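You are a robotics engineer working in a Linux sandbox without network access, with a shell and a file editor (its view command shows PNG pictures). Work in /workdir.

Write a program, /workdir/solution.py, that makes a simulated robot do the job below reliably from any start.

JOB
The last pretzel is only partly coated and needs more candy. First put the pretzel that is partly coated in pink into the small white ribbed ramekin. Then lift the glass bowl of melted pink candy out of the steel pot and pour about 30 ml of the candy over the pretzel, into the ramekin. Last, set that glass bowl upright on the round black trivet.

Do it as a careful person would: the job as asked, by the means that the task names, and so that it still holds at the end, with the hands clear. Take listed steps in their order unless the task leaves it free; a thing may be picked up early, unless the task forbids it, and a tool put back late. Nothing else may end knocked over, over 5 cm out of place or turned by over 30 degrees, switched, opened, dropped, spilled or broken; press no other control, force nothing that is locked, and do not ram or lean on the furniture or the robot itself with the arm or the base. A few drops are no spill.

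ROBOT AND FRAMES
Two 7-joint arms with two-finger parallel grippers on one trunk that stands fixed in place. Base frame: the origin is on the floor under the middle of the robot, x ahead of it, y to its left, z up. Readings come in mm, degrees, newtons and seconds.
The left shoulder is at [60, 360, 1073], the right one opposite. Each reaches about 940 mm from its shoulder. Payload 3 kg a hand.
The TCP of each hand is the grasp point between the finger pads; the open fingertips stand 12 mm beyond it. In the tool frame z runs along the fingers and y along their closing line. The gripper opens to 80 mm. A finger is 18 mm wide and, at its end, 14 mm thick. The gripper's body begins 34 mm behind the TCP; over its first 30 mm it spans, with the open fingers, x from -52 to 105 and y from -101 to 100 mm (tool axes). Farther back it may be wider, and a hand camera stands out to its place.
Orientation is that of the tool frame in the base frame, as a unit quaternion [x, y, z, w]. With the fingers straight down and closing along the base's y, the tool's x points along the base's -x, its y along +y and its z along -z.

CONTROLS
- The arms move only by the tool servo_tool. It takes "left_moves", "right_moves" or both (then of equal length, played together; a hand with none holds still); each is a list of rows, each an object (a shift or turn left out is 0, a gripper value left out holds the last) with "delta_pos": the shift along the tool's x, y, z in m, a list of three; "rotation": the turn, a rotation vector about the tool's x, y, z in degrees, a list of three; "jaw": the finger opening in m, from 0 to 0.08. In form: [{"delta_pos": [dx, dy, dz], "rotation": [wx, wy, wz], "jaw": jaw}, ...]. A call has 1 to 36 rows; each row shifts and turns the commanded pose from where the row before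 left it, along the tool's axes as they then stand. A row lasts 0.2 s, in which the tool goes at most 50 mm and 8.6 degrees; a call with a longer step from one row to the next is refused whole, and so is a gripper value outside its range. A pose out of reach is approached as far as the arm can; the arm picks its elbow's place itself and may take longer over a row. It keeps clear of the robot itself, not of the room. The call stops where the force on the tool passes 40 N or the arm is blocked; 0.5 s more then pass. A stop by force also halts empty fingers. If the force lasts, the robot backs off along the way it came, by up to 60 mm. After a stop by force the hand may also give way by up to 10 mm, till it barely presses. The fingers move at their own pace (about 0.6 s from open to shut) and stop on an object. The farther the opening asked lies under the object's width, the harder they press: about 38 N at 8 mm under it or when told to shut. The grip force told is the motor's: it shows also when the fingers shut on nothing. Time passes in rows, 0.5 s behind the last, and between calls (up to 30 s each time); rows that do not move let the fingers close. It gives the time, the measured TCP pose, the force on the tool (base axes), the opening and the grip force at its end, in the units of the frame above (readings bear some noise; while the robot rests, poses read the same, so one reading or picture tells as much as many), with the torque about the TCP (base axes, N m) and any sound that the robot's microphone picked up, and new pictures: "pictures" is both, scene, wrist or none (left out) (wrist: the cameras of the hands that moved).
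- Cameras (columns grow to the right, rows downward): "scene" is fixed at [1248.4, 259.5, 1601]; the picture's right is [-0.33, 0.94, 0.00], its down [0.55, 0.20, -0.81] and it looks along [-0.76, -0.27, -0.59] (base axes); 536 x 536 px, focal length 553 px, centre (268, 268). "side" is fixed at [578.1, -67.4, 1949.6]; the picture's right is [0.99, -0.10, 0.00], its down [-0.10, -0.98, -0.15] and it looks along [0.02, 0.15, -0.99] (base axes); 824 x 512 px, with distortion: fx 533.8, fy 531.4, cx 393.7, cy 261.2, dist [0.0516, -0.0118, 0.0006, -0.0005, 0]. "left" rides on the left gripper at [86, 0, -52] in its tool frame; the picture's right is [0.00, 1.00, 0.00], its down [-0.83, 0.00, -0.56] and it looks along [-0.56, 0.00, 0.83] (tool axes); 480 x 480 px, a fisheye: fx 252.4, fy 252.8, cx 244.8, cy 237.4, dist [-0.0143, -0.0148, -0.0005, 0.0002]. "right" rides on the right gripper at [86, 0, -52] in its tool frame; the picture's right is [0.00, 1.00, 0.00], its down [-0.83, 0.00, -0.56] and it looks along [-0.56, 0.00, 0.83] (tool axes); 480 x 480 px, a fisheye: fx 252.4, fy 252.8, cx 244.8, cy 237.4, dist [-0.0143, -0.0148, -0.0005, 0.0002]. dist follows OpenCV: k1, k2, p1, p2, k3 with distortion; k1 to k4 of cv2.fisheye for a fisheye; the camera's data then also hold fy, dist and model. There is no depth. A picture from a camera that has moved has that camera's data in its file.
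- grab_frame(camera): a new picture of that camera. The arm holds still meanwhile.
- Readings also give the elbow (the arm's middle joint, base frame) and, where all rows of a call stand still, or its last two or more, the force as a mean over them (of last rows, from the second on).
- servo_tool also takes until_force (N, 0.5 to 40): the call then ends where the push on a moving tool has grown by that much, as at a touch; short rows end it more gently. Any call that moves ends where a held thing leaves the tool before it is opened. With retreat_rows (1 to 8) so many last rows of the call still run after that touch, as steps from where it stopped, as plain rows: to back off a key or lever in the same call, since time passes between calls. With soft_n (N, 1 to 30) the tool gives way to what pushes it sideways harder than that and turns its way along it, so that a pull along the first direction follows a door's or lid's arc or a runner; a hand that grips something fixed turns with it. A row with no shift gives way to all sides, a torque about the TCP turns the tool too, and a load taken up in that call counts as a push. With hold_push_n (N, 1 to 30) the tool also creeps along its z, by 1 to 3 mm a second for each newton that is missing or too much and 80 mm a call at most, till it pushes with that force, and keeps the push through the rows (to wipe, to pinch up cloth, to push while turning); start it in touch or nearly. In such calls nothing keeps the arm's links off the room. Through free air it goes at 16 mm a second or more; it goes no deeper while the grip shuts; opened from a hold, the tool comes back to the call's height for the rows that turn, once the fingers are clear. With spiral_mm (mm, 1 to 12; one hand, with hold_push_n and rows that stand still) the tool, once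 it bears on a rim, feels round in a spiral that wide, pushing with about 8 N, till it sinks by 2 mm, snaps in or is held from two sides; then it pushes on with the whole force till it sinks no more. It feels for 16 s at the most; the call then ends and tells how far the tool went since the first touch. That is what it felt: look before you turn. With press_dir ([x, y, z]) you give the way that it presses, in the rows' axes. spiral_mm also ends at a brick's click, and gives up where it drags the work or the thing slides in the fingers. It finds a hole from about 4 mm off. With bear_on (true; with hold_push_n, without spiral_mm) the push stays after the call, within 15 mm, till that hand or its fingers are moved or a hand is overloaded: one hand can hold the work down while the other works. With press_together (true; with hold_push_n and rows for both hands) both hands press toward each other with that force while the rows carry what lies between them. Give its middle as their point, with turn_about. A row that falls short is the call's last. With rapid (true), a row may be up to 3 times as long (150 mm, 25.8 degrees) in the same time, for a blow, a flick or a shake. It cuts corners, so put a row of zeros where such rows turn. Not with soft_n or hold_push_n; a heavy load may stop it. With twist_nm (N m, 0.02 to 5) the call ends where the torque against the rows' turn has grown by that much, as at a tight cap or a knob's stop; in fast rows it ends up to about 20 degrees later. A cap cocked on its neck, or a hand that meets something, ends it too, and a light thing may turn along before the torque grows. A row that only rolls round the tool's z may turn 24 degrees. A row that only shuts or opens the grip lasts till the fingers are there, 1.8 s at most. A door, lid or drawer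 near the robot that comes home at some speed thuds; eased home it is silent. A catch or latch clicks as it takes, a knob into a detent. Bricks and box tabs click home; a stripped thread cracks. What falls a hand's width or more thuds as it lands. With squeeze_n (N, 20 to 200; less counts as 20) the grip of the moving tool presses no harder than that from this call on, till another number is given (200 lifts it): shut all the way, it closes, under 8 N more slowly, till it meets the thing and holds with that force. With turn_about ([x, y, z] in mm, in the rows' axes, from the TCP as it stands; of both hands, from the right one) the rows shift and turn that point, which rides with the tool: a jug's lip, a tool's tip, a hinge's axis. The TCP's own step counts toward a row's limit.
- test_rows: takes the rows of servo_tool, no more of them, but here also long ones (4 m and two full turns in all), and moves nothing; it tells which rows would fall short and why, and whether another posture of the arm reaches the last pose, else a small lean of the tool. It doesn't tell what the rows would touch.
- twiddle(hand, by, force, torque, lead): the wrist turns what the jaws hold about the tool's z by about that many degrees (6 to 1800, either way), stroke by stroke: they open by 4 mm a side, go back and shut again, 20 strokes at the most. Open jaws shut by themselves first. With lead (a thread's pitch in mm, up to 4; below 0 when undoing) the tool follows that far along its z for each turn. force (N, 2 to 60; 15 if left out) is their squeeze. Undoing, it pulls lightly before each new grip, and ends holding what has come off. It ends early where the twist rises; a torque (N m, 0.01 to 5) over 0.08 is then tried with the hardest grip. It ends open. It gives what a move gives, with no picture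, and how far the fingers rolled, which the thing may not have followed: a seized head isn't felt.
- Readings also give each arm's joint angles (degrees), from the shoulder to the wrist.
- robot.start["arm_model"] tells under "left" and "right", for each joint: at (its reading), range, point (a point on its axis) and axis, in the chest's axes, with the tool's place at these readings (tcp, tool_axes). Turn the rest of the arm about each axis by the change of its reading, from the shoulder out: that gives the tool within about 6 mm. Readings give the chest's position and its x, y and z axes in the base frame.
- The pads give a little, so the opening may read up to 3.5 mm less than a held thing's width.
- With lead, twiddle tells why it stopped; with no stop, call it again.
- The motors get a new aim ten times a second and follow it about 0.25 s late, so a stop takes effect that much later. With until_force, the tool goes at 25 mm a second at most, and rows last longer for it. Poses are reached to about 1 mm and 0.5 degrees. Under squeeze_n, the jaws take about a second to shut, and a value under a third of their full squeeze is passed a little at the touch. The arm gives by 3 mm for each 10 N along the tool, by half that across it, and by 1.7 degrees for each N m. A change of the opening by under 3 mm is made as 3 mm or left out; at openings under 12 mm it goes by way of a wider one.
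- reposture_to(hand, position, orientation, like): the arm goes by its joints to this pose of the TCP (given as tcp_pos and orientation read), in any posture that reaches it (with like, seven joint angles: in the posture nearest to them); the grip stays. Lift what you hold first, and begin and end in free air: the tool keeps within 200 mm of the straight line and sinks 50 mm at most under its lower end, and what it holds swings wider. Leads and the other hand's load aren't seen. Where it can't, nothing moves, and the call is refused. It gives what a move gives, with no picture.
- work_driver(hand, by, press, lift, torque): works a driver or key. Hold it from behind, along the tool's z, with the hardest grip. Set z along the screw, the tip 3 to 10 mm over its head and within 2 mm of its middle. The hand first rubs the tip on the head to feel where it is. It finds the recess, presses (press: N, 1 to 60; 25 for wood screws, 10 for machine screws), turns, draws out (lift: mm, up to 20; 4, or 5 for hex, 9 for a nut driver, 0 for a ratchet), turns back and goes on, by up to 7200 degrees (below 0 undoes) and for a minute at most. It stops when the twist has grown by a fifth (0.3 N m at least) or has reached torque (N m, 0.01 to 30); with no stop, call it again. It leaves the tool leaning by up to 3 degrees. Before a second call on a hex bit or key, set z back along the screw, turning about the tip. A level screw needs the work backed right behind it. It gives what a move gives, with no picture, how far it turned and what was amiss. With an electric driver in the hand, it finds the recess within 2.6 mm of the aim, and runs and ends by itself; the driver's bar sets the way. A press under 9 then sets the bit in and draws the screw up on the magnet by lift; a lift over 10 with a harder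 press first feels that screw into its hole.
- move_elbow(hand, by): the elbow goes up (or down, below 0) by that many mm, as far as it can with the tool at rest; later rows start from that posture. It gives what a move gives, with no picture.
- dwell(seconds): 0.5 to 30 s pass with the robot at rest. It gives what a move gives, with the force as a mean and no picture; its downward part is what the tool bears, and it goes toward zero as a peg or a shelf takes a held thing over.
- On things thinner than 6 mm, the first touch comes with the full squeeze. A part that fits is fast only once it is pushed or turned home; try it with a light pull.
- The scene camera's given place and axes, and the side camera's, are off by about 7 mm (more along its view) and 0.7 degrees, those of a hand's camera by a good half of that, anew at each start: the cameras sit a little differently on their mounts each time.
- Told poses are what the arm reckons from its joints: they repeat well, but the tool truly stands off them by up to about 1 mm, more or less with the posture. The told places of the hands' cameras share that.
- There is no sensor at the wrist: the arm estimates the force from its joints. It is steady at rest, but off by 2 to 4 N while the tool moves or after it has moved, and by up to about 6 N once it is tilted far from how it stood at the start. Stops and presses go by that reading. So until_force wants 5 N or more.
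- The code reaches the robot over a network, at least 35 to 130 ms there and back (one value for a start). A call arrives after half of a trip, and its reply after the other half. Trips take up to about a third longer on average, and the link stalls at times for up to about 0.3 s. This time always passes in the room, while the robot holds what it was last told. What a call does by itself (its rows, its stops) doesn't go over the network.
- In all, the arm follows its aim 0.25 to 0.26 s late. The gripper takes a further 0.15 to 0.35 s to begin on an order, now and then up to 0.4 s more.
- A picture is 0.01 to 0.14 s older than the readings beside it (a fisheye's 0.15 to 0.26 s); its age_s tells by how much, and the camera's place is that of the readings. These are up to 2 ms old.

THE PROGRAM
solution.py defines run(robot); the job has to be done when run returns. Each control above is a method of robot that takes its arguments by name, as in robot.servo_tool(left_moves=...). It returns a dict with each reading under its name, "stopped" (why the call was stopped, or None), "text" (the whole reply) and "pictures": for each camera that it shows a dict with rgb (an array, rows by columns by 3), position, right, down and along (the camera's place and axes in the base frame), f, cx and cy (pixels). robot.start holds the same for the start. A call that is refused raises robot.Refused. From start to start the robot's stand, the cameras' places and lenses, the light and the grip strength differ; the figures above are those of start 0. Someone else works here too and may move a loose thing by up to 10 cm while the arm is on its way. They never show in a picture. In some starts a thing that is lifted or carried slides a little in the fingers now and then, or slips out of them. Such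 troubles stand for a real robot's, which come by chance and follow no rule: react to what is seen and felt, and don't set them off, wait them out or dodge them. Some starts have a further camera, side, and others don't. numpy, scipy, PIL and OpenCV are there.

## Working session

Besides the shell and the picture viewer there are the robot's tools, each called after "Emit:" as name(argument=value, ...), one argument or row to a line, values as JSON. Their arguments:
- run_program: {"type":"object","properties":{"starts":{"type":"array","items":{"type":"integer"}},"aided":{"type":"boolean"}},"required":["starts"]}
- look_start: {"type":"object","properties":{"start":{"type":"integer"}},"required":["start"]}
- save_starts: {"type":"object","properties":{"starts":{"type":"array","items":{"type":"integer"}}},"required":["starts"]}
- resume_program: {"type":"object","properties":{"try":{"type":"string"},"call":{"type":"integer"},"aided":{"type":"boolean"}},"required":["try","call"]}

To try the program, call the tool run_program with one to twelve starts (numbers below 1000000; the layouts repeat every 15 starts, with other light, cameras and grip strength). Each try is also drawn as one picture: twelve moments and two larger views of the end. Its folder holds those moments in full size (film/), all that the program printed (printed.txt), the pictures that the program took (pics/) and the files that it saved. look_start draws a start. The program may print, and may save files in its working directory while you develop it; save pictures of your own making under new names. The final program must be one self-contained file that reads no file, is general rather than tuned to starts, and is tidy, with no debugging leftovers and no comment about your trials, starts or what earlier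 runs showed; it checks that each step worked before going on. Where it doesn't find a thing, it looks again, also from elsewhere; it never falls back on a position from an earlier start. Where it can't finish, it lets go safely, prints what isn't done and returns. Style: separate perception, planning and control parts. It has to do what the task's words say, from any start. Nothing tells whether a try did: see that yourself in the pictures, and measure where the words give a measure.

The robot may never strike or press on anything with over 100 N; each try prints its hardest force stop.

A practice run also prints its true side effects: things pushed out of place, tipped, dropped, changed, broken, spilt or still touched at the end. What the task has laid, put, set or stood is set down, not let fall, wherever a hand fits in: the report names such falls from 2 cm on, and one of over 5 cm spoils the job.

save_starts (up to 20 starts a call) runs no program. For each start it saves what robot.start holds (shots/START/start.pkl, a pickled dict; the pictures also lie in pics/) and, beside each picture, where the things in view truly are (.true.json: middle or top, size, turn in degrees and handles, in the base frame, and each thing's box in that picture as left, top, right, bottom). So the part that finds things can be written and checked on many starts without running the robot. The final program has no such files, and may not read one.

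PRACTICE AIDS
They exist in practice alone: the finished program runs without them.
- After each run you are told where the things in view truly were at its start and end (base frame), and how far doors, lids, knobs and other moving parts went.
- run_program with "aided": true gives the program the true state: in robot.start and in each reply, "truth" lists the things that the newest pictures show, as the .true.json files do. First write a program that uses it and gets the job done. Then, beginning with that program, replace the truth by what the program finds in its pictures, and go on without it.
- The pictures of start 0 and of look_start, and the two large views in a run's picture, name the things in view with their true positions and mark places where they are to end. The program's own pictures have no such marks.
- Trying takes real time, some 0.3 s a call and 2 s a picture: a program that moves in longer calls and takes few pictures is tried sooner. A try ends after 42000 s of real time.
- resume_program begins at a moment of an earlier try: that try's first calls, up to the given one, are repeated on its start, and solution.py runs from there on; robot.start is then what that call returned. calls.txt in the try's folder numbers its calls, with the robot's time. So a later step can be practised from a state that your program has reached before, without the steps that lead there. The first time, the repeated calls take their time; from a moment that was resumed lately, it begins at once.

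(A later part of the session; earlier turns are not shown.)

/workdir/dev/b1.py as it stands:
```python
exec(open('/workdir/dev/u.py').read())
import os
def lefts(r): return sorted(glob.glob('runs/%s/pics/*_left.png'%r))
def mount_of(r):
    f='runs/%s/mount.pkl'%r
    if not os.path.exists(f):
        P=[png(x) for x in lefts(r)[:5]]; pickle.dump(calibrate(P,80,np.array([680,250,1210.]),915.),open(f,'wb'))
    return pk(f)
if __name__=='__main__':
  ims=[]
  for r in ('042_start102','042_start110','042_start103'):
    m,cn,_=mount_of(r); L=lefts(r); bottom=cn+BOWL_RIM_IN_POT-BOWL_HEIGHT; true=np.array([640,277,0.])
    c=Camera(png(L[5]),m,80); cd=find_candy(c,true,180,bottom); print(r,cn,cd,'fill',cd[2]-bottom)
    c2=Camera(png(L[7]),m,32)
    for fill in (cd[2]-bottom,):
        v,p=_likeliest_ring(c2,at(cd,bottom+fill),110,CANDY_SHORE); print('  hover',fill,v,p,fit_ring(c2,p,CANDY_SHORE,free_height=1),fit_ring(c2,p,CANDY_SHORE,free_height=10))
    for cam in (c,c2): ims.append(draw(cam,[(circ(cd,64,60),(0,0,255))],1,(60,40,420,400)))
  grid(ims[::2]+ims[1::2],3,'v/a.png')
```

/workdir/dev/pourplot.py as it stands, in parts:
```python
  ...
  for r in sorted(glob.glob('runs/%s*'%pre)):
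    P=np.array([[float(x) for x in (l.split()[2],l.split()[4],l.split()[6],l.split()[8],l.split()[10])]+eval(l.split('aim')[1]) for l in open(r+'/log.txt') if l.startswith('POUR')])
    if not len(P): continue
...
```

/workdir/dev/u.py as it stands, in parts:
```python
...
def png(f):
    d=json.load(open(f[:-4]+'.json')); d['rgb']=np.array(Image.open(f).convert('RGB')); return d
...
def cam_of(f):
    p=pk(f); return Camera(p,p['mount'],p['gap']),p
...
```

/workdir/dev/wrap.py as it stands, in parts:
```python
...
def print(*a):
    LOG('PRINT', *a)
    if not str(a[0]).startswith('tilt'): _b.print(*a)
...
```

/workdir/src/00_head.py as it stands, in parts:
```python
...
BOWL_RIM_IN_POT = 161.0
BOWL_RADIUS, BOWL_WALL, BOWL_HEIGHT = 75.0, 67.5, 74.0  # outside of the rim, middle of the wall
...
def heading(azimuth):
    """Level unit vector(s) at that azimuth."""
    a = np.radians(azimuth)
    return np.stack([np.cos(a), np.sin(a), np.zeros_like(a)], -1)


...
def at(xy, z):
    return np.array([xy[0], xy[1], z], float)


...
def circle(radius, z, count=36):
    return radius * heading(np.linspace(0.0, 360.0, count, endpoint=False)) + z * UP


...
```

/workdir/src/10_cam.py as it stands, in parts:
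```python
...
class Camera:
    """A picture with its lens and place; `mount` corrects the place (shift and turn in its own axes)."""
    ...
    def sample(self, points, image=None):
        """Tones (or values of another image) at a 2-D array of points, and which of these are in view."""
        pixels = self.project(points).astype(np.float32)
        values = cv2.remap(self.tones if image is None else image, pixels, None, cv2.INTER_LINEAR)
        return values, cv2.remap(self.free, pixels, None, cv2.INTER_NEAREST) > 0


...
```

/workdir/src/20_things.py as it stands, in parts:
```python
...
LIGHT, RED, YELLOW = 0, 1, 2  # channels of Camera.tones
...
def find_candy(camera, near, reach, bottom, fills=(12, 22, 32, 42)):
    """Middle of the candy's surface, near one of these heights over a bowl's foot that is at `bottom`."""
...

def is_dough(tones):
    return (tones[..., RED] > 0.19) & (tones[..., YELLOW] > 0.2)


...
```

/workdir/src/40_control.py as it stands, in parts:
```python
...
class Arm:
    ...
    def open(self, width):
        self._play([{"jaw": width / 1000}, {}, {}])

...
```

View /workdir/v/a.png

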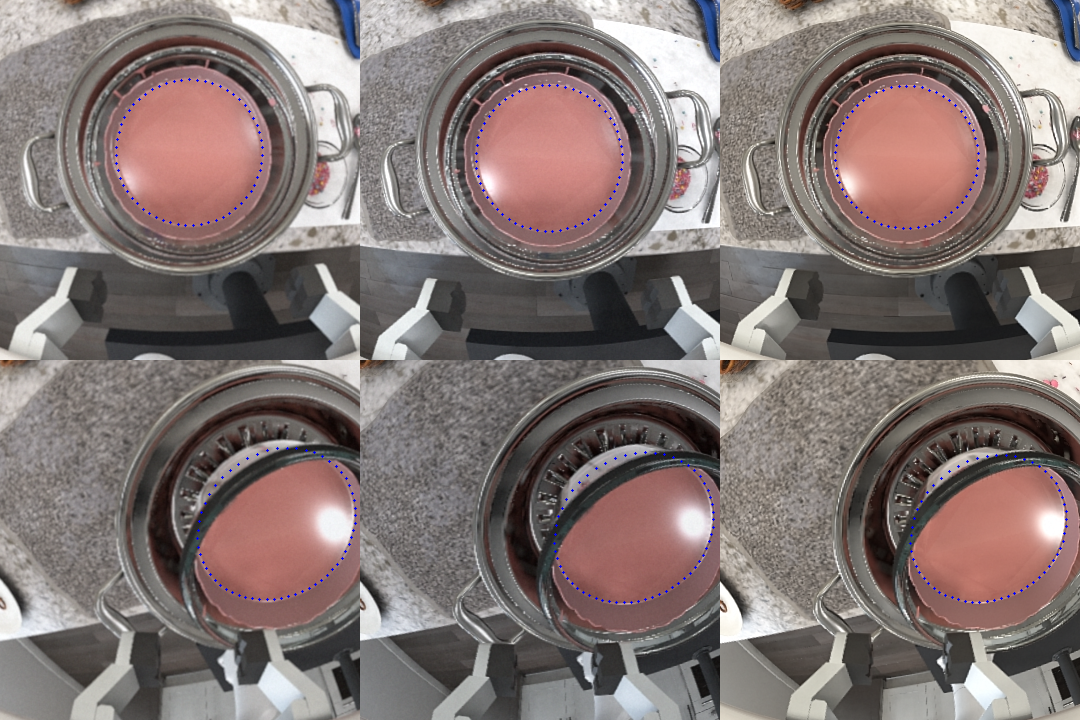

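```bash
cd /workdir && python3 - <<'E'
def sub(f,a,b):
    s=open(f).read(); assert s.count(a)==1,(f,a,s.count(a)); open(f,'w').write(s.replace(a,b))
sub('src/20_things.py','''def is_dough(tones):''','''def shows_bowl(camera, rim):
    """Whether pink fills the mouth of a bowl with its rim at that place, and ends there."""
    shares = []
    for radius in (BOWL_WALL - 16, BOWL_RADIUS + 3):
        tones, seen = camera.sample(rim + circle(radius, 0, 90)[None])
        bright_pink = (tones[..., RED] > 0.12) & (tones[..., LIGHT] > -1.0)
        shares.append((bright_pink & seen).sum() / max(seen.sum(), 45))
    return shares[0] - shares[1] > 0.75


def is_dough(tones):''')
E
cat > dev/b2.py <<'E'
__name__='x'
exec(open('/workdir/dev/b1.py').read())
exec(open('src/20_things.py').read().replace('return shares[0] - shares[1] > 0.75','return shares[0] - shares[1]'))
def rep(n,c,rim):
    print(n,'%.2f'%shows_bowl(c,rim),*['| %d: %.2f-%.2f'%(d,*np.percentile([shows_bowl(c,rim+d*heading(a)) for a in np.arange(0,360,45.)],[0,100])) for d in (3,15,20,30)])
for s in (101,102,103,106,110,111):
    r='042_start%d'%s; m,cn,_=mount_of(r); L=lefts(r); bottom=cn+BOWL_RIM_IN_POT-BOWL_HEIGHT
    cd=find_candy(Camera(png(L[5]),m,80),np.array([640,277,0.]),80,bottom); rep(r,Camera(png(L[7]),m,32),at(cd,cn+BOWL_RIM_IN_POT))
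for d in sorted(glob.glob('runs/03[12]_*')):
    for l in open(d+'/log.txt'):
        if 'grip_bowl/look PIC' in l:
            c,p=cam_of('%s/k_%03d_left.pkl'%(d,int(l.split()[0]))); rep(d[5:],c,at(p['job']['candy'],p['counter']+BOWL_RIM_IN_POT))
E
timeout 250 python3 dev/b2.py
cat > solution.py <<'E'
import numpy as np
def run(robot):
    def go(w,n=0,**k):
        r=robot.servo_tool(right_moves=[{"jaw":w/1000}]+[{}]*n,**k); return r['right_finger_gap'],r['right_gripper_force']
    print(robot.start['right_finger_gap'],robot.start['right_tcp_pos'],robot.start['right_orientation'])
    gaps=[go(32+s,2)[0] for s in (15,11,6)]; gap=float(np.mean([g-round(g-gaps[-1]) for g in gaps])); w=gap-round(gap-32)+0.3
    print(gaps,w,go(w,squeeze_n=20))
    for i in range(3):
        r=robot.dwell(seconds=0.5); print(r['right_finger_gap'],r['right_gripper_force'])
E
```

```text
042_start101 0.52 | 3: 0.53-0.61 | 15: 0.16-0.71 | 20: 0.12-0.57 | 30: 0.04-0.62
042_start102 0.58 | 3: 0.54-0.63 | 15: 0.10-0.64 | 20: 0.08-0.60 | 30: -0.04-0.50
042_start103 0.59 | 3: 0.53-0.64 | 15: 0.12-0.71 | 20: 0.09-0.67 | 30: 0.04-0.49
042_start106 0.56 | 3: 0.54-0.63 | 15: 0.15-0.69 | 20: 0.12-0.62 | 30: 0.01-0.61
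042_start110 0.54 | 3: 0.45-0.57 | 15: 0.10-0.60 | 20: 0.10-0.50 | 30: 0.02-0.51
042_start111 0.58 | 3: 0.56-0.64 | 15: 0.15-0.72 | 20: 0.12-0.66 | 30: 0.05-0.57
031_start32 0.60 | 3: 0.57-0.64 | 15: 0.16-0.73 | 20: 0.08-0.67 | 30: 0.03-0.55
031_start32 0.56 | 3: 0.52-0.59 | 15: 0.18-0.63 | 20: 0.15-0.82 | 30: 0.09-0.50
031_start33 0.57 | 3: 0.54-0.61 | 15: 0.12-0.63 | 20: 0.09-0.49 | 30: 0.06-0.56
031_start34 0.55 | 3: 0.51-0.60 | 15: 0.16-0.64 | 20: 0.11-0.46 | 30: 0.01-0.54
031_start35 0.57 | 3: 0.57-0.66 | 15: 0.18-0.79 | 20: 0.11-0.68 | 30: 0.03-0.58
031_start36 0.57 | 3: 0.53-0.63 | 15: 0.13-0.68 | 20: 0.07-0.54 | 30: 0.03-0.56
031_start37 0.54 | 3: 0.52-0.57 | 15: 0.09-0.64 | 20: 0.10-0.56 | 30: 0.02-0.59
032_start38 0.55 | 3: 0.54-0.60 | 15: 0.17-0.62 | 20: 0.10-0.53 | 30: -0.01-0.55
032_start39 0.60 | 3: 0.54-0.64 | 15: 0.19-0.67 | 20: 0.07-0.65 | 30: 0.02-0.49
032_start40 0.57 | 3: 0.50-0.64 | 15: 0.14-0.68 | 20: 0.07-0.61 | 30: 0.03-0.60
032_start41 0.57 | 3: 0.52-0.65 | 15: 0.15-0.75 | 20: 0.10-0.67 | 30: 0.04-0.57
032_start42 0.55 | 3: 0.53-0.60 | 15: 0.12-0.62 | 20: 0.11-0.54 | 30: 0.05-0.57
032_start43 0.61 | 3: 0.56-0.63 | 15: 0.15-0.75 | 20: 0.08-0.65 | 30: 0.02-0.52
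032_start44 0.59 | 3: 0.53-0.63 | 15: 0.16-0.69 | 20: 0.07-0.65 | 30: 0.00-0.51
032_start45 0.59 | 3: 0.56-0.63 | 15: 0.14-0.72 | 20: 0.10-0.69 | 30: 0.04-0.49
```

Emit:
resume_program(
  try="042_start104",
  call=23,
  aided=true,
)

```text
start 104: the program ran to its end; ended at 65 s after 7 calls; force stops 0; side effects: dipped is still touched; picture: runs/043_start104/film.png
truly, at the start (base frame, mm): pink dipped pretzel middle [610.0, -209.0, 937.0], turned -90.0 degrees; ramekin middle [700.0, -60.0, 938.0], turned -90.0 degrees; glass dipping bowl middle [640.0, 277.0, 1038.0], turned -90.0 degrees; trivet middle [610.0, -210.0, 924.0], turned -90.0 degrees; parchment box lid middle [833.0, -237.0, 956.0], turned to -0.0 degrees (shut 0.0, open 150.0); steamer insert middle [649.0, 280.0, 1025.0], turned -79.0 degrees; parchment paper box middle [833.0, -237.0, 935.0], turned -143.0 degrees; small glass bowl middle [618.0, 105.0, 934.0], turned -90.0 degrees; dial middle [870.0, -430.0, 963.0], turned to 0.0 degrees (shut 0.0, open 355.0); steel pot middle [648.0, 280.0, 988.0], turned -80.0 degrees; ribbed spoon middle [631.0, 20.0, 923.0], turned -6.0 degrees; kitchen timer middle [870.0, -430.0, 932.0], turned -105.0 degrees; kitchen scale middle [635.0, -565.0, 924.0], turned -90.0 degrees; parchment sheet middle [691.0, 26.0, 917.0], its own corners [[539.0, 300.0, 915.0], [546.0, -271.0, 926.0], [840.0, -192.0, 946.0], [844.0, 300.0, 915.0]], 99% lying open
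truly, at the end (base frame, mm): pink dipped pretzel middle [609.0, -209.0, 937.0], turned -89.0 degrees; ramekin middle [700.0, -60.0, 938.0], turned -90.0 degrees; glass dipping bowl middle [640.0, 277.0, 1038.0], turned -90.0 degrees; trivet middle [610.0, -210.0, 924.0], turned -90.0 degrees; steamer insert middle [649.0, 280.0, 1025.0], turned -79.0 degrees; ribbed spoon middle [631.0, 20.0, 923.0], turned -6.0 degrees; parchment box lid middle [833.0, -237.0, 956.0], turned to -0.0 degrees (shut 0.0, open 150.0); parchment paper box middle [833.0, -237.0, 935.0], turned -143.0 degrees; parchment sheet middle [691.0, 26.0, 918.0], its own corners [[539.0, 300.0, 915.0], [546.0, -271.0, 926.0], [838.0, -188.0, 953.0], [844.0, 300.0, 915.0]], 99% lying open; steel pot middle [648.0, 280.0, 988.0], turned -80.0 degrees; fourth island drawer middle [733.0, -422.0, 778.0], slid to 0.0 (shut 0.0, open 420.0); small glass bowl middle [618.0, 105.0, 934.0], turned -90.0 degrees; kitchen towel middle [689.0, 395.0, 917.0], its own corners [[523.0, 566.0, 917.0], [569.0, 198.0, 917.0], [853.0, 224.0, 917.0], [815.0, 588.0, 917.0]], 100% lying open; third island drawer middle [733.0, 69.0, 778.0], slid to 0.0 (shut 0.0, open 420.0); kitchen timer middle [870.0, -430.0, 932.0], turned -105.0 degrees; dial middle [870.0, -430.0, 963.0], turned to 0.0 degrees (shut 0.0, open 355.0)
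truly, parts that move: parchment box lid turns from 0 (shut) to 150 (open) degrees: -0 at the start, -0 to -0 on the way, -0 at the end; dial turns from 0 (shut) to 355 (open) degrees: 0 at the start, 0 to 0 on the way, 0 at the end; fourth island drawer slides from 0 (shut) to 420 (open) mm: 0 at the start, 0 to 0 on the way, 0 at the end; third island drawer slides from 0 (shut) to 420 (open) mm: 0 at the start, 0 to 0 on the way, 0 at the end
58.0 [608.7, -201.0, 946.7] [0.727, -0.686, -0.001, -0.001]
[47.0, 42.9, 38.0] 32.266666666666666 (32.8, 15.4)
32.5 3.1
32.8 3.4
32.8 3.1
```

```bash
cd /workdir && cp final_v2.py solution.py && wc -l src/* && cat src/00_head.py src/10_cam.py src/20_things.py
```

```text
  101 src/00_head.py
  205 src/10_cam.py
  163 src/20_things.py
   51 src/24_held.py
   63 src/25_candy.py
  204 src/30_plan.py
  110 src/40_control.py
  441 src/50_job.py
 1338 total
"""Put the pretzel into the ramekin, pour 30 ml of candy over it and set the bowl on the trivet.

Lengths are in mm and angles in degrees, in the robot's base frame unless a name says otherwise.
The file has five parts: geometry, perception, planning, control and the job itself.
"""
from dataclasses import dataclass, replace

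import cv2
import numpy as np
from scipy import ndimage
from scipy.optimize import least_squares
from scipy.spatial.transform import Rotation

# ======================================================================================
# Geometry
# ======================================================================================

UP = np.array([0.0, 0.0, 1.0])
DOWN = np.diag([-1.0, 1.0, -1.0])  # tool axes with the fingers pointing straight down
EYE_IN_TOOL = np.array([86.0, 0.0, -52.0])
EYE_AXES = np.array([[0, 1, 0], [-0.8263, 0, -0.5632], [-0.5632, 0, 0.8263]])  # right, down, along
FINGER_TIP = 12.0  # how far the fingertips stand beyond the TCP

# Sizes of the things; heights count from the counter.
TRIVET_RADIUS, TRIVET_TOP = 90.0, 17.0
PRETZEL_WIDTH, PRETZEL_THICKNESS = 35, 12
RAMEKIN_TOP, RAMEKIN_DEPTH = 45.0, 39.0
RAMEKIN_MOUTH, RAMEKIN_FLOOR = 40.0, 35.0  # inner radii
POT_REACH, POT_TOP = 152.0, 146.0  # with its handles
STEAMER_TOP = 135.0
BOWL_RIM_IN_POT = 161.0
BOWL_RADIUS, BOWL_WALL, BOWL_HEIGHT = 75.0, 67.5, 74.0  # outside of the rim, middle of the wall


def unit(v):
    v = np.asarray(v, float)
    return v / np.linalg.norm(v)


def turn(axis, degrees):
    return rotation_matrix(unit(axis) * degrees)


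def heading(azimuth):
    """Level unit vector(s) at that azimuth."""
    a = np.radians(azimuth)
    return np.stack([np.cos(a), np.sin(a), np.zeros_like(a)], -1)


def azimuth_of(v):
    return float(np.degrees(np.arctan2(v[1], v[0])))


def wrap(degrees):
    return (degrees + 180.0) % 360.0 - 180.0


def at(xy, z):
    return np.array([xy[0], xy[1], z], float)


def level_distance(a, b):
    return float(np.hypot(a[0] - b[0], a[1] - b[1]))


def circle(radius, z, count=36):
    return radius * heading(np.linspace(0.0, 360.0, count, endpoint=False)) + z * UP


def rotation_vector(matrix):
    return Rotation.from_matrix(matrix).as_rotvec(degrees=True)


def rotation_matrix(vector):
    return Rotation.from_rotvec(vector, degrees=True).as_matrix()


@dataclass(frozen=True)
class Pose:
    pos: np.ndarray
    axes: np.ndarray

    def __matmul__(self, inner):
        return Pose(self.place(inner.pos), self.axes @ inner.axes)

    def inverse(self):
        return Pose(-self.pos @ self.axes, self.axes.T)

    def place(self, points):
        return self.pos + np.asarray(points, float) @ self.axes.T

    def shifted(self, by):
        return Pose(self.pos + by, self.axes)

    def distance(self, other):
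        return float(np.linalg.norm(self.pos - other.pos))

    def angle(self, other):
        return float(np.linalg.norm(rotation_vector(self.axes.T @ other.axes)))


# ======================================================================================
# Perception: cameras
# ======================================================================================


class Camera:
    """A picture with its lens and place; `mount` corrects the place (shift and turn in its own axes)."""

    def __init__(self, picture, mount=None, gap=None):
        self.gap = gap
        self.rgb = np.asarray(picture["rgb"])
        self.pos = np.array(picture["position"], float)
        self.axes = Rotation.from_matrix([picture["right"], picture["down"], picture["along"]]).as_matrix()
        self.tool = Pose(self.pos, self.axes.T @ EYE_AXES) @ Pose(-EYE_IN_TOOL, np.eye(3))
        if mount is not None:
            self.pos = self.pos + mount[:3] @ self.axes
            self.axes = rotation_matrix(mount[3:]) @ self.axes
        self.focal = np.array([picture["f"], picture.get("fy", picture["f"])], float)
        self.middle = np.array([picture["cx"], picture["cy"]], float)
        self.fisheye = picture.get("model") == "fisheye"
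        self.dist = np.array(picture.get("dist", np.zeros(5)), float)
        self._free = self._tones = None

    def _fisheye_gain(self, angle):
        k, a2 = self.dist, angle * angle
        return 1 + a2 * (k[0] + a2 * (k[1] + a2 * (k[2] + a2 * k[3])))

    def _radial_gain(self, r2):
        k = self.dist
        return 1 + r2 * (k[0] + r2 * (k[1] + r2 * k[4]))

    def project(self, points):
        q = (np.asarray(points, float) - self.pos) @ self.axes.T
        if self.fisheye:
            r = np.hypot(q[..., 0], q[..., 1]) + 1e-9
            angle = np.minimum(np.arctan2(r, q[..., 2]), 1.6)
            flat = q[..., :2] * (angle * self._fisheye_gain(angle) / r)[..., None]
        else:
            flat = q[..., :2] / np.maximum(q[..., 2:], 1e-3)
            flat = flat * self._radial_gain(np.minimum((flat * flat).sum(-1), 2.0))[..., None]
        return flat * self.focal + self.middle

    def rays(self, pixels):
        seen = (np.asarray(pixels, float) - self.middle) / self.focal
        if self.fisheye:
            bent = np.linalg.norm(seen, axis=-1) + 1e-9
            angle = bent
            for _ in range(8):
                angle = bent / self._fisheye_gain(angle)
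            q = np.concatenate([seen * (np.sin(angle) / bent)[..., None], np.cos(angle)[..., None]], -1)
        else:
            flat = seen
            for _ in range(8):
                flat = seen / self._radial_gain((flat * flat).sum(-1, keepdims=True))
            q = np.concatenate([flat, np.ones_like(flat[..., :1])], -1)
            q /= np.linalg.norm(q, axis=-1, keepdims=True)
        return q @ self.axes

    def on_level(self, pixels, z):
        rays = self.rays(pixels)
        return self.pos + rays * ((z - self.pos[2]) / rays[..., 2])[..., None]

    @property
    def free(self):
        """Mask of the pixels that show the room, not the lens's rim or the camera's own hand."""
        if self._free is None:
            rows, cols = self.rgb.shape[:2]
            free = np.ones((rows, cols), np.uint8)
            if self.gap is not None:
                pixels = np.dstack(np.meshgrid(np.arange(cols), np.arange(rows)))
                rays = self.rays(pixels)
                in_tool = rays @ self.tool.axes
                free[rays @ self.axes[2] < np.cos(np.radians(61))] = 0
                free[np.arctan2(-in_tool[..., 0], in_tool[..., 2]) > np.radians(68)] = 0
                for side in (-1, 1):
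                    finger = [(x * half, side * (self.gap / 2 + y), z) for x in (-1, 1)
                              for half, z, thick in ((10, 13, 15), (13, -8, 23), (22, -34, 52)) for y in (-1, thick)]
                    outline = self.project(self.tool.place(finger))
                    cv2.fillConvexPoly(free, cv2.convexHull(np.round(outline).astype(np.int32)), 0)
            self._free = free
        return self._free

    @property
    def tones(self):
        """Per pixel: log brightness (0 for the room's white), redness and yellowness, free of colour cast."""
        if self._tones is None:
            logs = np.log(cv2.GaussianBlur(self.rgb.astype(np.float32), (0, 0), 0.6) + 8)
            tones = np.dstack([logs.mean(-1), logs[..., 0] - logs[..., 1], logs[..., 1] - logs[..., 2]])
            greys = tones[(self.free > 0) & (np.abs(tones[..., 1:]) < 0.2).all(-1) & (self.rgb.max(-1) < 253)]
            if len(greys):
                tones -= np.median(greys[greys[:, 0] >= np.percentile(greys[:, 0], 70)], axis=0)
            self._tones = tones
        return self._tones

    def sample(self, points, image=None):
        """Tones (or values of another image) at a 2-D array of points, and which of these are in view."""
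        pixels = self.project(points).astype(np.float32)
        values = cv2.remap(self.tones if image is None else image, pixels, None, cv2.INTER_LINEAR)
        return values, cv2.remap(self.free, pixels, None, cv2.INTER_NEAREST) > 0


class Plan:
    """A square grid on a level plane; a picture mapped on it shows that plane from straight above."""

    def __init__(self, middle, reach, step):
        self.step, self.z = step, middle[2]
        ticks = np.arange(-reach, reach + step / 2, step)
        self.origin = np.array(middle[:2], float) + ticks[0]
        x, y = np.meshgrid(middle[0] + ticks, middle[1] + ticks, indexing="ij")
        self.points = np.dstack([x, y, np.full_like(x, self.z)])

    def place(self, cell):
        xy = self.origin + np.asarray(cell, float) * self.step
        return np.concatenate([xy, np.full_like(xy[..., :1], self.z)], -1)


# ======================================================================================
# Perception: the mounts of the hand cameras and the height of the counter
# ======================================================================================


def _texture(camera, plan):
    """Fine grain of the plane as this camera sees it, and where it is seen well."""
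    grey = np.log(camera.rgb.astype(np.float32).mean(-1) + 20)
    values, seen = camera.sample(plan.points, cv2.GaussianBlur(grey, (0, 0), 0.6))
    sight = plan.points - camera.pos
    seen &= -sight[..., 2] > 0.55 * np.linalg.norm(sight, axis=-1)
    grain = cv2.GaussianBlur(values, (0, 0), 1.5 / plan.step) - cv2.GaussianBlur(values, (0, 0), 6 / plan.step)
    return np.clip(grain, -0.12, 0.12), seen


def _peak(score, row, col):
    """Sub-cell place of a maximum."""
    def offset(a, b, c):
        return 0.5 * (a - c) / min(a - 2 * b + c, -1e-9)
    return np.array([row + offset(*score[row - 1:row + 2, col]), col + offset(*score[row, col - 1:col + 2])])


def _matches(cameras, plan, search):
    """Pixel pairs that show the same patch of the plane: (first camera, second camera, pixels, pixels)."""
    views = [_texture(c, plan) for c in cameras]
    half, search = int(20 / plan.step), int(search / plan.step)
    box = np.ones((2 * half + 1,) * 2, np.uint8)
    whole = [cv2.erode(seen.astype(np.uint8), box) > 0 for _, seen in views]
    ticks = range(half + search, plan.points.shape[0] - half - search, half)
    found = []
    for i in range(len(cameras)):
        for j in range(i):
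            pairs = []
            for r in ticks:
                for c in ticks:
                    if not (whole[i][r, c] and whole[j][r, c]):
                        continue
                    patch = views[i][0][r - half:r + half + 1, c - half:c + half + 1]
                    wide = half + search
                    area = views[j][0][r - wide:r + wide + 1, c - wide:c + wide + 1]
                    score = cv2.matchTemplate(area, patch, cv2.TM_CCOEFF_NORMED)
                    row, col = np.unravel_index(score.argmax(), score.shape)
                    rival = score.copy()
                    rival[max(row - 3, 0):row + 4, max(col - 3, 0):col + 4] = -1
                    inside = 0 < row < 2 * search and 0 < col < 2 * search
                    if inside and score[row, col] > max(0.6, rival.max() + 0.12):
                        pairs.append([(r, c), _peak(score, row, col) + (r - search, c - search)])
            if pairs:
                spots = plan.place(np.array(pairs, float))
                found.append((i, j, cameras[i].project(spots[:, 0]), cameras[j].project(spots[:, 1])))
    return found


def find_counter(cameras, middle):
    """Height of the level plane on which the pictures agree best."""
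    def agreement(z):
        plan = Plan(at(middle, z), 300, 3.0)
        views = [_texture(c, plan) for c in cameras]
        return sum((a * b)[seen_a & seen_b].sum()
                   for i, (a, seen_a) in enumerate(views) for b, seen_b in views[:i])
    return max(np.arange(700.0, cameras[0].pos[2] - 150, 5.0), key=agreement)


def calibrate(pictures, gap, middle, counter):
    """Mount correction and counter height that make one hand's pictures agree on the counter's grain.

    Returns them with the number of patches that agree.
    """
    prior = np.array([4.0, 4.0, 4.0, 0.4, 0.4, 0.4])
    mount, agreeing = np.zeros(6), 0
    for search in (26, 9):
        cameras = [Camera(p, mount, gap) for p in pictures]
        found = _matches(cameras, Plan(at(middle, counter), 380, 1.5), search)
        if not found:
            return np.zeros(6), counter, 0

        def misfit(x):
            trial = [Camera(p, x[:6]) for p in pictures]
            return np.concatenate([(trial[i].on_level(a, x[6]) - trial[j].on_level(b, x[6]))[:, :2]
                                   for i, j, a, b in found])

        x = np.append(mount, counter)
        for scale in (4.0, 1.5, 0.6):
            x = least_squares(lambda x: np.append(misfit(x), 0.7 * x[:6] / prior), x, loss="cauchy", f_scale=scale).x
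        mount, counter = x[:6], x[6]
        agreeing = int((np.linalg.norm(misfit(x), axis=1) < 1.2).sum())
    return mount, counter, agreeing


# ======================================================================================
# Perception: the things of the job
# ======================================================================================

LIGHT, RED, YELLOW = 0, 1, 2  # channels of Camera.tones


@dataclass(frozen=True)
class Ring:
    """A level circular edge: across it, outward, a mix of the tones changes by at least `contrast`."""
    radius: float
    mix: tuple
    contrast: float
    width: float  # half the distance over which it changes


RAMEKIN_RIM = Ring(41.0, (1, 0, 0), 0.15, 2.0)
TRIVET_RIM = Ring(TRIVET_RADIUS, (1, 0, 0), 0.40, 3.0)
CANDY_SHORE = Ring(64.0, (0, 0.5, 1), -0.10, 2.5)
STEAMER_RIM = Ring(102.3, (1, 0, 0), 0.25, 2.2)


def _ring_votes(camera, plan, ring):
    """For each cell of the plan, how much of such a ring around it the picture shows (0 to 1)."""
    tones, seen = camera.sample(plan.points)
    pad = int((ring.radius + 2 * ring.width) / plan.step) + 2
    tone = np.pad(np.where(seen, tones @ ring.mix, np.nan), pad, constant_values=np.nan)
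    size = seen.shape[0]

    def shifted(offset):
        r, c = np.round(offset[:2] / plan.step).astype(int) + pad
        return tone[r:r + size, c:c + size]

    votes, count = np.zeros(seen.shape), np.zeros(seen.shape)
    for way in heading(np.arange(0.0, 360.0, 7.5)):
        change = shifted(way * (ring.radius + ring.width)) - shifted(way * (ring.radius - ring.width))
        votes += np.nan_to_num(np.clip(change / ring.contrast, -1, 1))
        count += np.isfinite(change)
    return votes / np.maximum(count, 36)


def _ring_edges(camera, middle, ring, search):
    """Pixels on the ring's edge, sought along spokes within `search` of where it is expected."""
    ways = heading(np.arange(0.0, 360.0, 4.0))
    radii = ring.radius + np.arange(-search - 4, search + 4.1, 0.25)
    tones, seen = camera.sample(middle + ways[:, None] * radii[:, None])
    slope = ndimage.gaussian_filter1d(tones @ ring.mix / ring.contrast, 2 * ring.width, axis=1, order=1)
    slope = ndimage.uniform_filter1d(slope, 3, axis=0, mode="wrap")[:, 16:-16] * 8 * ring.width
    best = slope.argmax(1)
    good = seen.all(1) & (slope.max(1) > 0.5) & (best > 0) & (best < slope.shape[1] - 1)
    return camera.project(middle + ways[good] * radii[best[good] + 16, None])


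def fit_ring(camera, guess, ring, free_height=0.01, free_radius=0.3):
    """Middle of the ring near `guess` and the share of its edge that was found."""
    x = np.append(guess, ring.radius)
    prior, slack = x[2:].copy(), np.array([free_height, free_radius])
    for search in (1.3 * ring.width, ring.width, ring.width):
        edges = _ring_edges(camera, x[:3], replace(ring, radius=x[3]), search)
        if len(edges) < 20:
            return x[:3], 0.0

        def misfit(x):
            return np.linalg.norm(camera.on_level(edges, x[2]) - x[:3], axis=1) - x[3]

        x = least_squares(lambda x: np.append(misfit(x), (x[2:] - prior) / slack), x, loss="soft_l1", f_scale=0.5).x
    return x[:3], float((np.abs(misfit(x)) < 0.6 * ring.width).sum()) / 90


def _likeliest_ring(camera, middle, reach, ring):
    """The vote for the best such ring within `reach` of `middle`, and its place."""
    plan = Plan(middle, reach + ring.radius + 10, 1.5)
    votes = cv2.blur(_ring_votes(camera, plan, ring), (2, 2), anchor=(0, 0))
    votes[np.linalg.norm(plan.points - middle, axis=-1) > reach] = 0
    cell = np.unravel_index(votes.argmax(), votes.shape)
    return votes[cell], plan.place(np.add(cell, 0.5))


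def _find_ring(camera, middle, reach, ring, least_vote, least_share):
    vote, place = _likeliest_ring(camera, middle, reach, ring)
    if vote < least_vote:
        return None
    place, share = fit_ring(camera, place, ring, free_height=1.0)
    return place if share >= least_share else None


def find_ramekin(camera, near, reach, counter):
    """Middle of the ramekin's rim."""
    rim = _find_ring(camera, at(near, counter + RAMEKIN_TOP), reach, RAMEKIN_RIM, 0.62, 0.5)
    if rim is None:
        return None
    tones, seen = camera.sample(rim + circle(RAMEKIN_RIM.radius + 2, 0)[None])
    white = (tones[..., LIGHT] > -0.6) & (np.abs(tones[..., RED]) < 0.1)
    return rim if white[seen].mean() > 0.55 else None


def find_trivet(camera, near, reach, counter):
    """Middle of the trivet's top."""
    return _find_ring(camera, at(near, counter + TRIVET_TOP), reach, TRIVET_RIM, 0.5, 0.45)


def find_pot(camera, bowl, counter):
    """Middle of the steamer's rim around the bowl."""
    return _find_ring(camera, at(bowl, counter + STEAMER_TOP), 30, STEAMER_RIM, 0.5, 0.4)


def find_candy(camera, near, reach, bottom, fills=(12, 22, 32, 42)):
    """Middle of the candy's surface, near one of these heights over a bowl's foot that is at `bottom`."""
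    vote, place = max((_likeliest_ring(camera, at(near, bottom + fill), reach, CANDY_SHORE) for fill in fills),
                      key=lambda found: found[0])
    if vote < 0.45:
        return None
    place, share = fit_ring(camera, place, CANDY_SHORE, free_height=10 if len(fills) > 1 else 1)
    return place if share > 0.45 else None


def is_pink(tones):
    return (tones[..., RED] > 0.19) & (tones[..., YELLOW] < 0.16)


def shows_bowl(camera, rim):
    """Whether pink fills the mouth of a bowl with its rim at that place, and ends there."""
    shares = []
    for radius in (BOWL_WALL - 16, BOWL_RADIUS + 3):
        tones, seen = camera.sample(rim + circle(radius, 0, 90)[None])
        bright_pink = (tones[..., RED] > 0.12) & (tones[..., LIGHT] > -1.0)
        shares.append((bright_pink & seen).sum() / max(seen.sum(), 45))
    return shares[0] - shares[1] > 0.75


def is_dough(tones):
    return (tones[..., RED] > 0.19) & (tones[..., YELLOW] > 0.2)


@dataclass(frozen=True)
class Pretzel:
    pos: np.ndarray
    azimuth: float  # of its length, from the bare end to the coated one


def find_pretzel(camera, near, reach, z):
    """The partly coated pretzel: a blob of its size with a pink and a brown part, lying at that height."""
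    plan = Plan(at(near, z), reach + 40, 0.5 if reach < 80 else 1.0)
    tones, seen = camera.sample(plan.points)
    coat, dough = is_pink(tones) & seen, is_dough(tones) & seen
    coloured = ((tones[..., RED] > 0.19) & seen).astype(np.uint8)
    size = int(2.5 / plan.step) | 1
    labels, _ = ndimage.label(cv2.morphologyEx(coloured, cv2.MORPH_OPEN, np.ones((size, size), np.uint8)))
    cell, found = plan.step ** 2, []
    for label in np.flatnonzero(np.bincount(labels.ravel())[1:] * cell > 450) + 1:
        blob = labels == label
        pink, brown = plan.points[blob & coat], plan.points[blob & dough]
        if len(pink) * cell < 300 or len(brown) * cell < 25:
            continue
        azimuth = azimuth_of(pink.mean(0) - brown.mean(0))
        axes = turn(UP, azimuth)
        low, high = np.percentile(plan.points[blob] @ axes, [0.5, 99.5], axis=0)
        length, width = (high - low)[:2]
        if 32 < length < 66 and 22 < width < 52:
            found.append(Pretzel(axes @ (low + high) / 2, azimuth))
    return min(found, key=lambda pretzel: level_distance(pretzel.pos, near), default=None)
```

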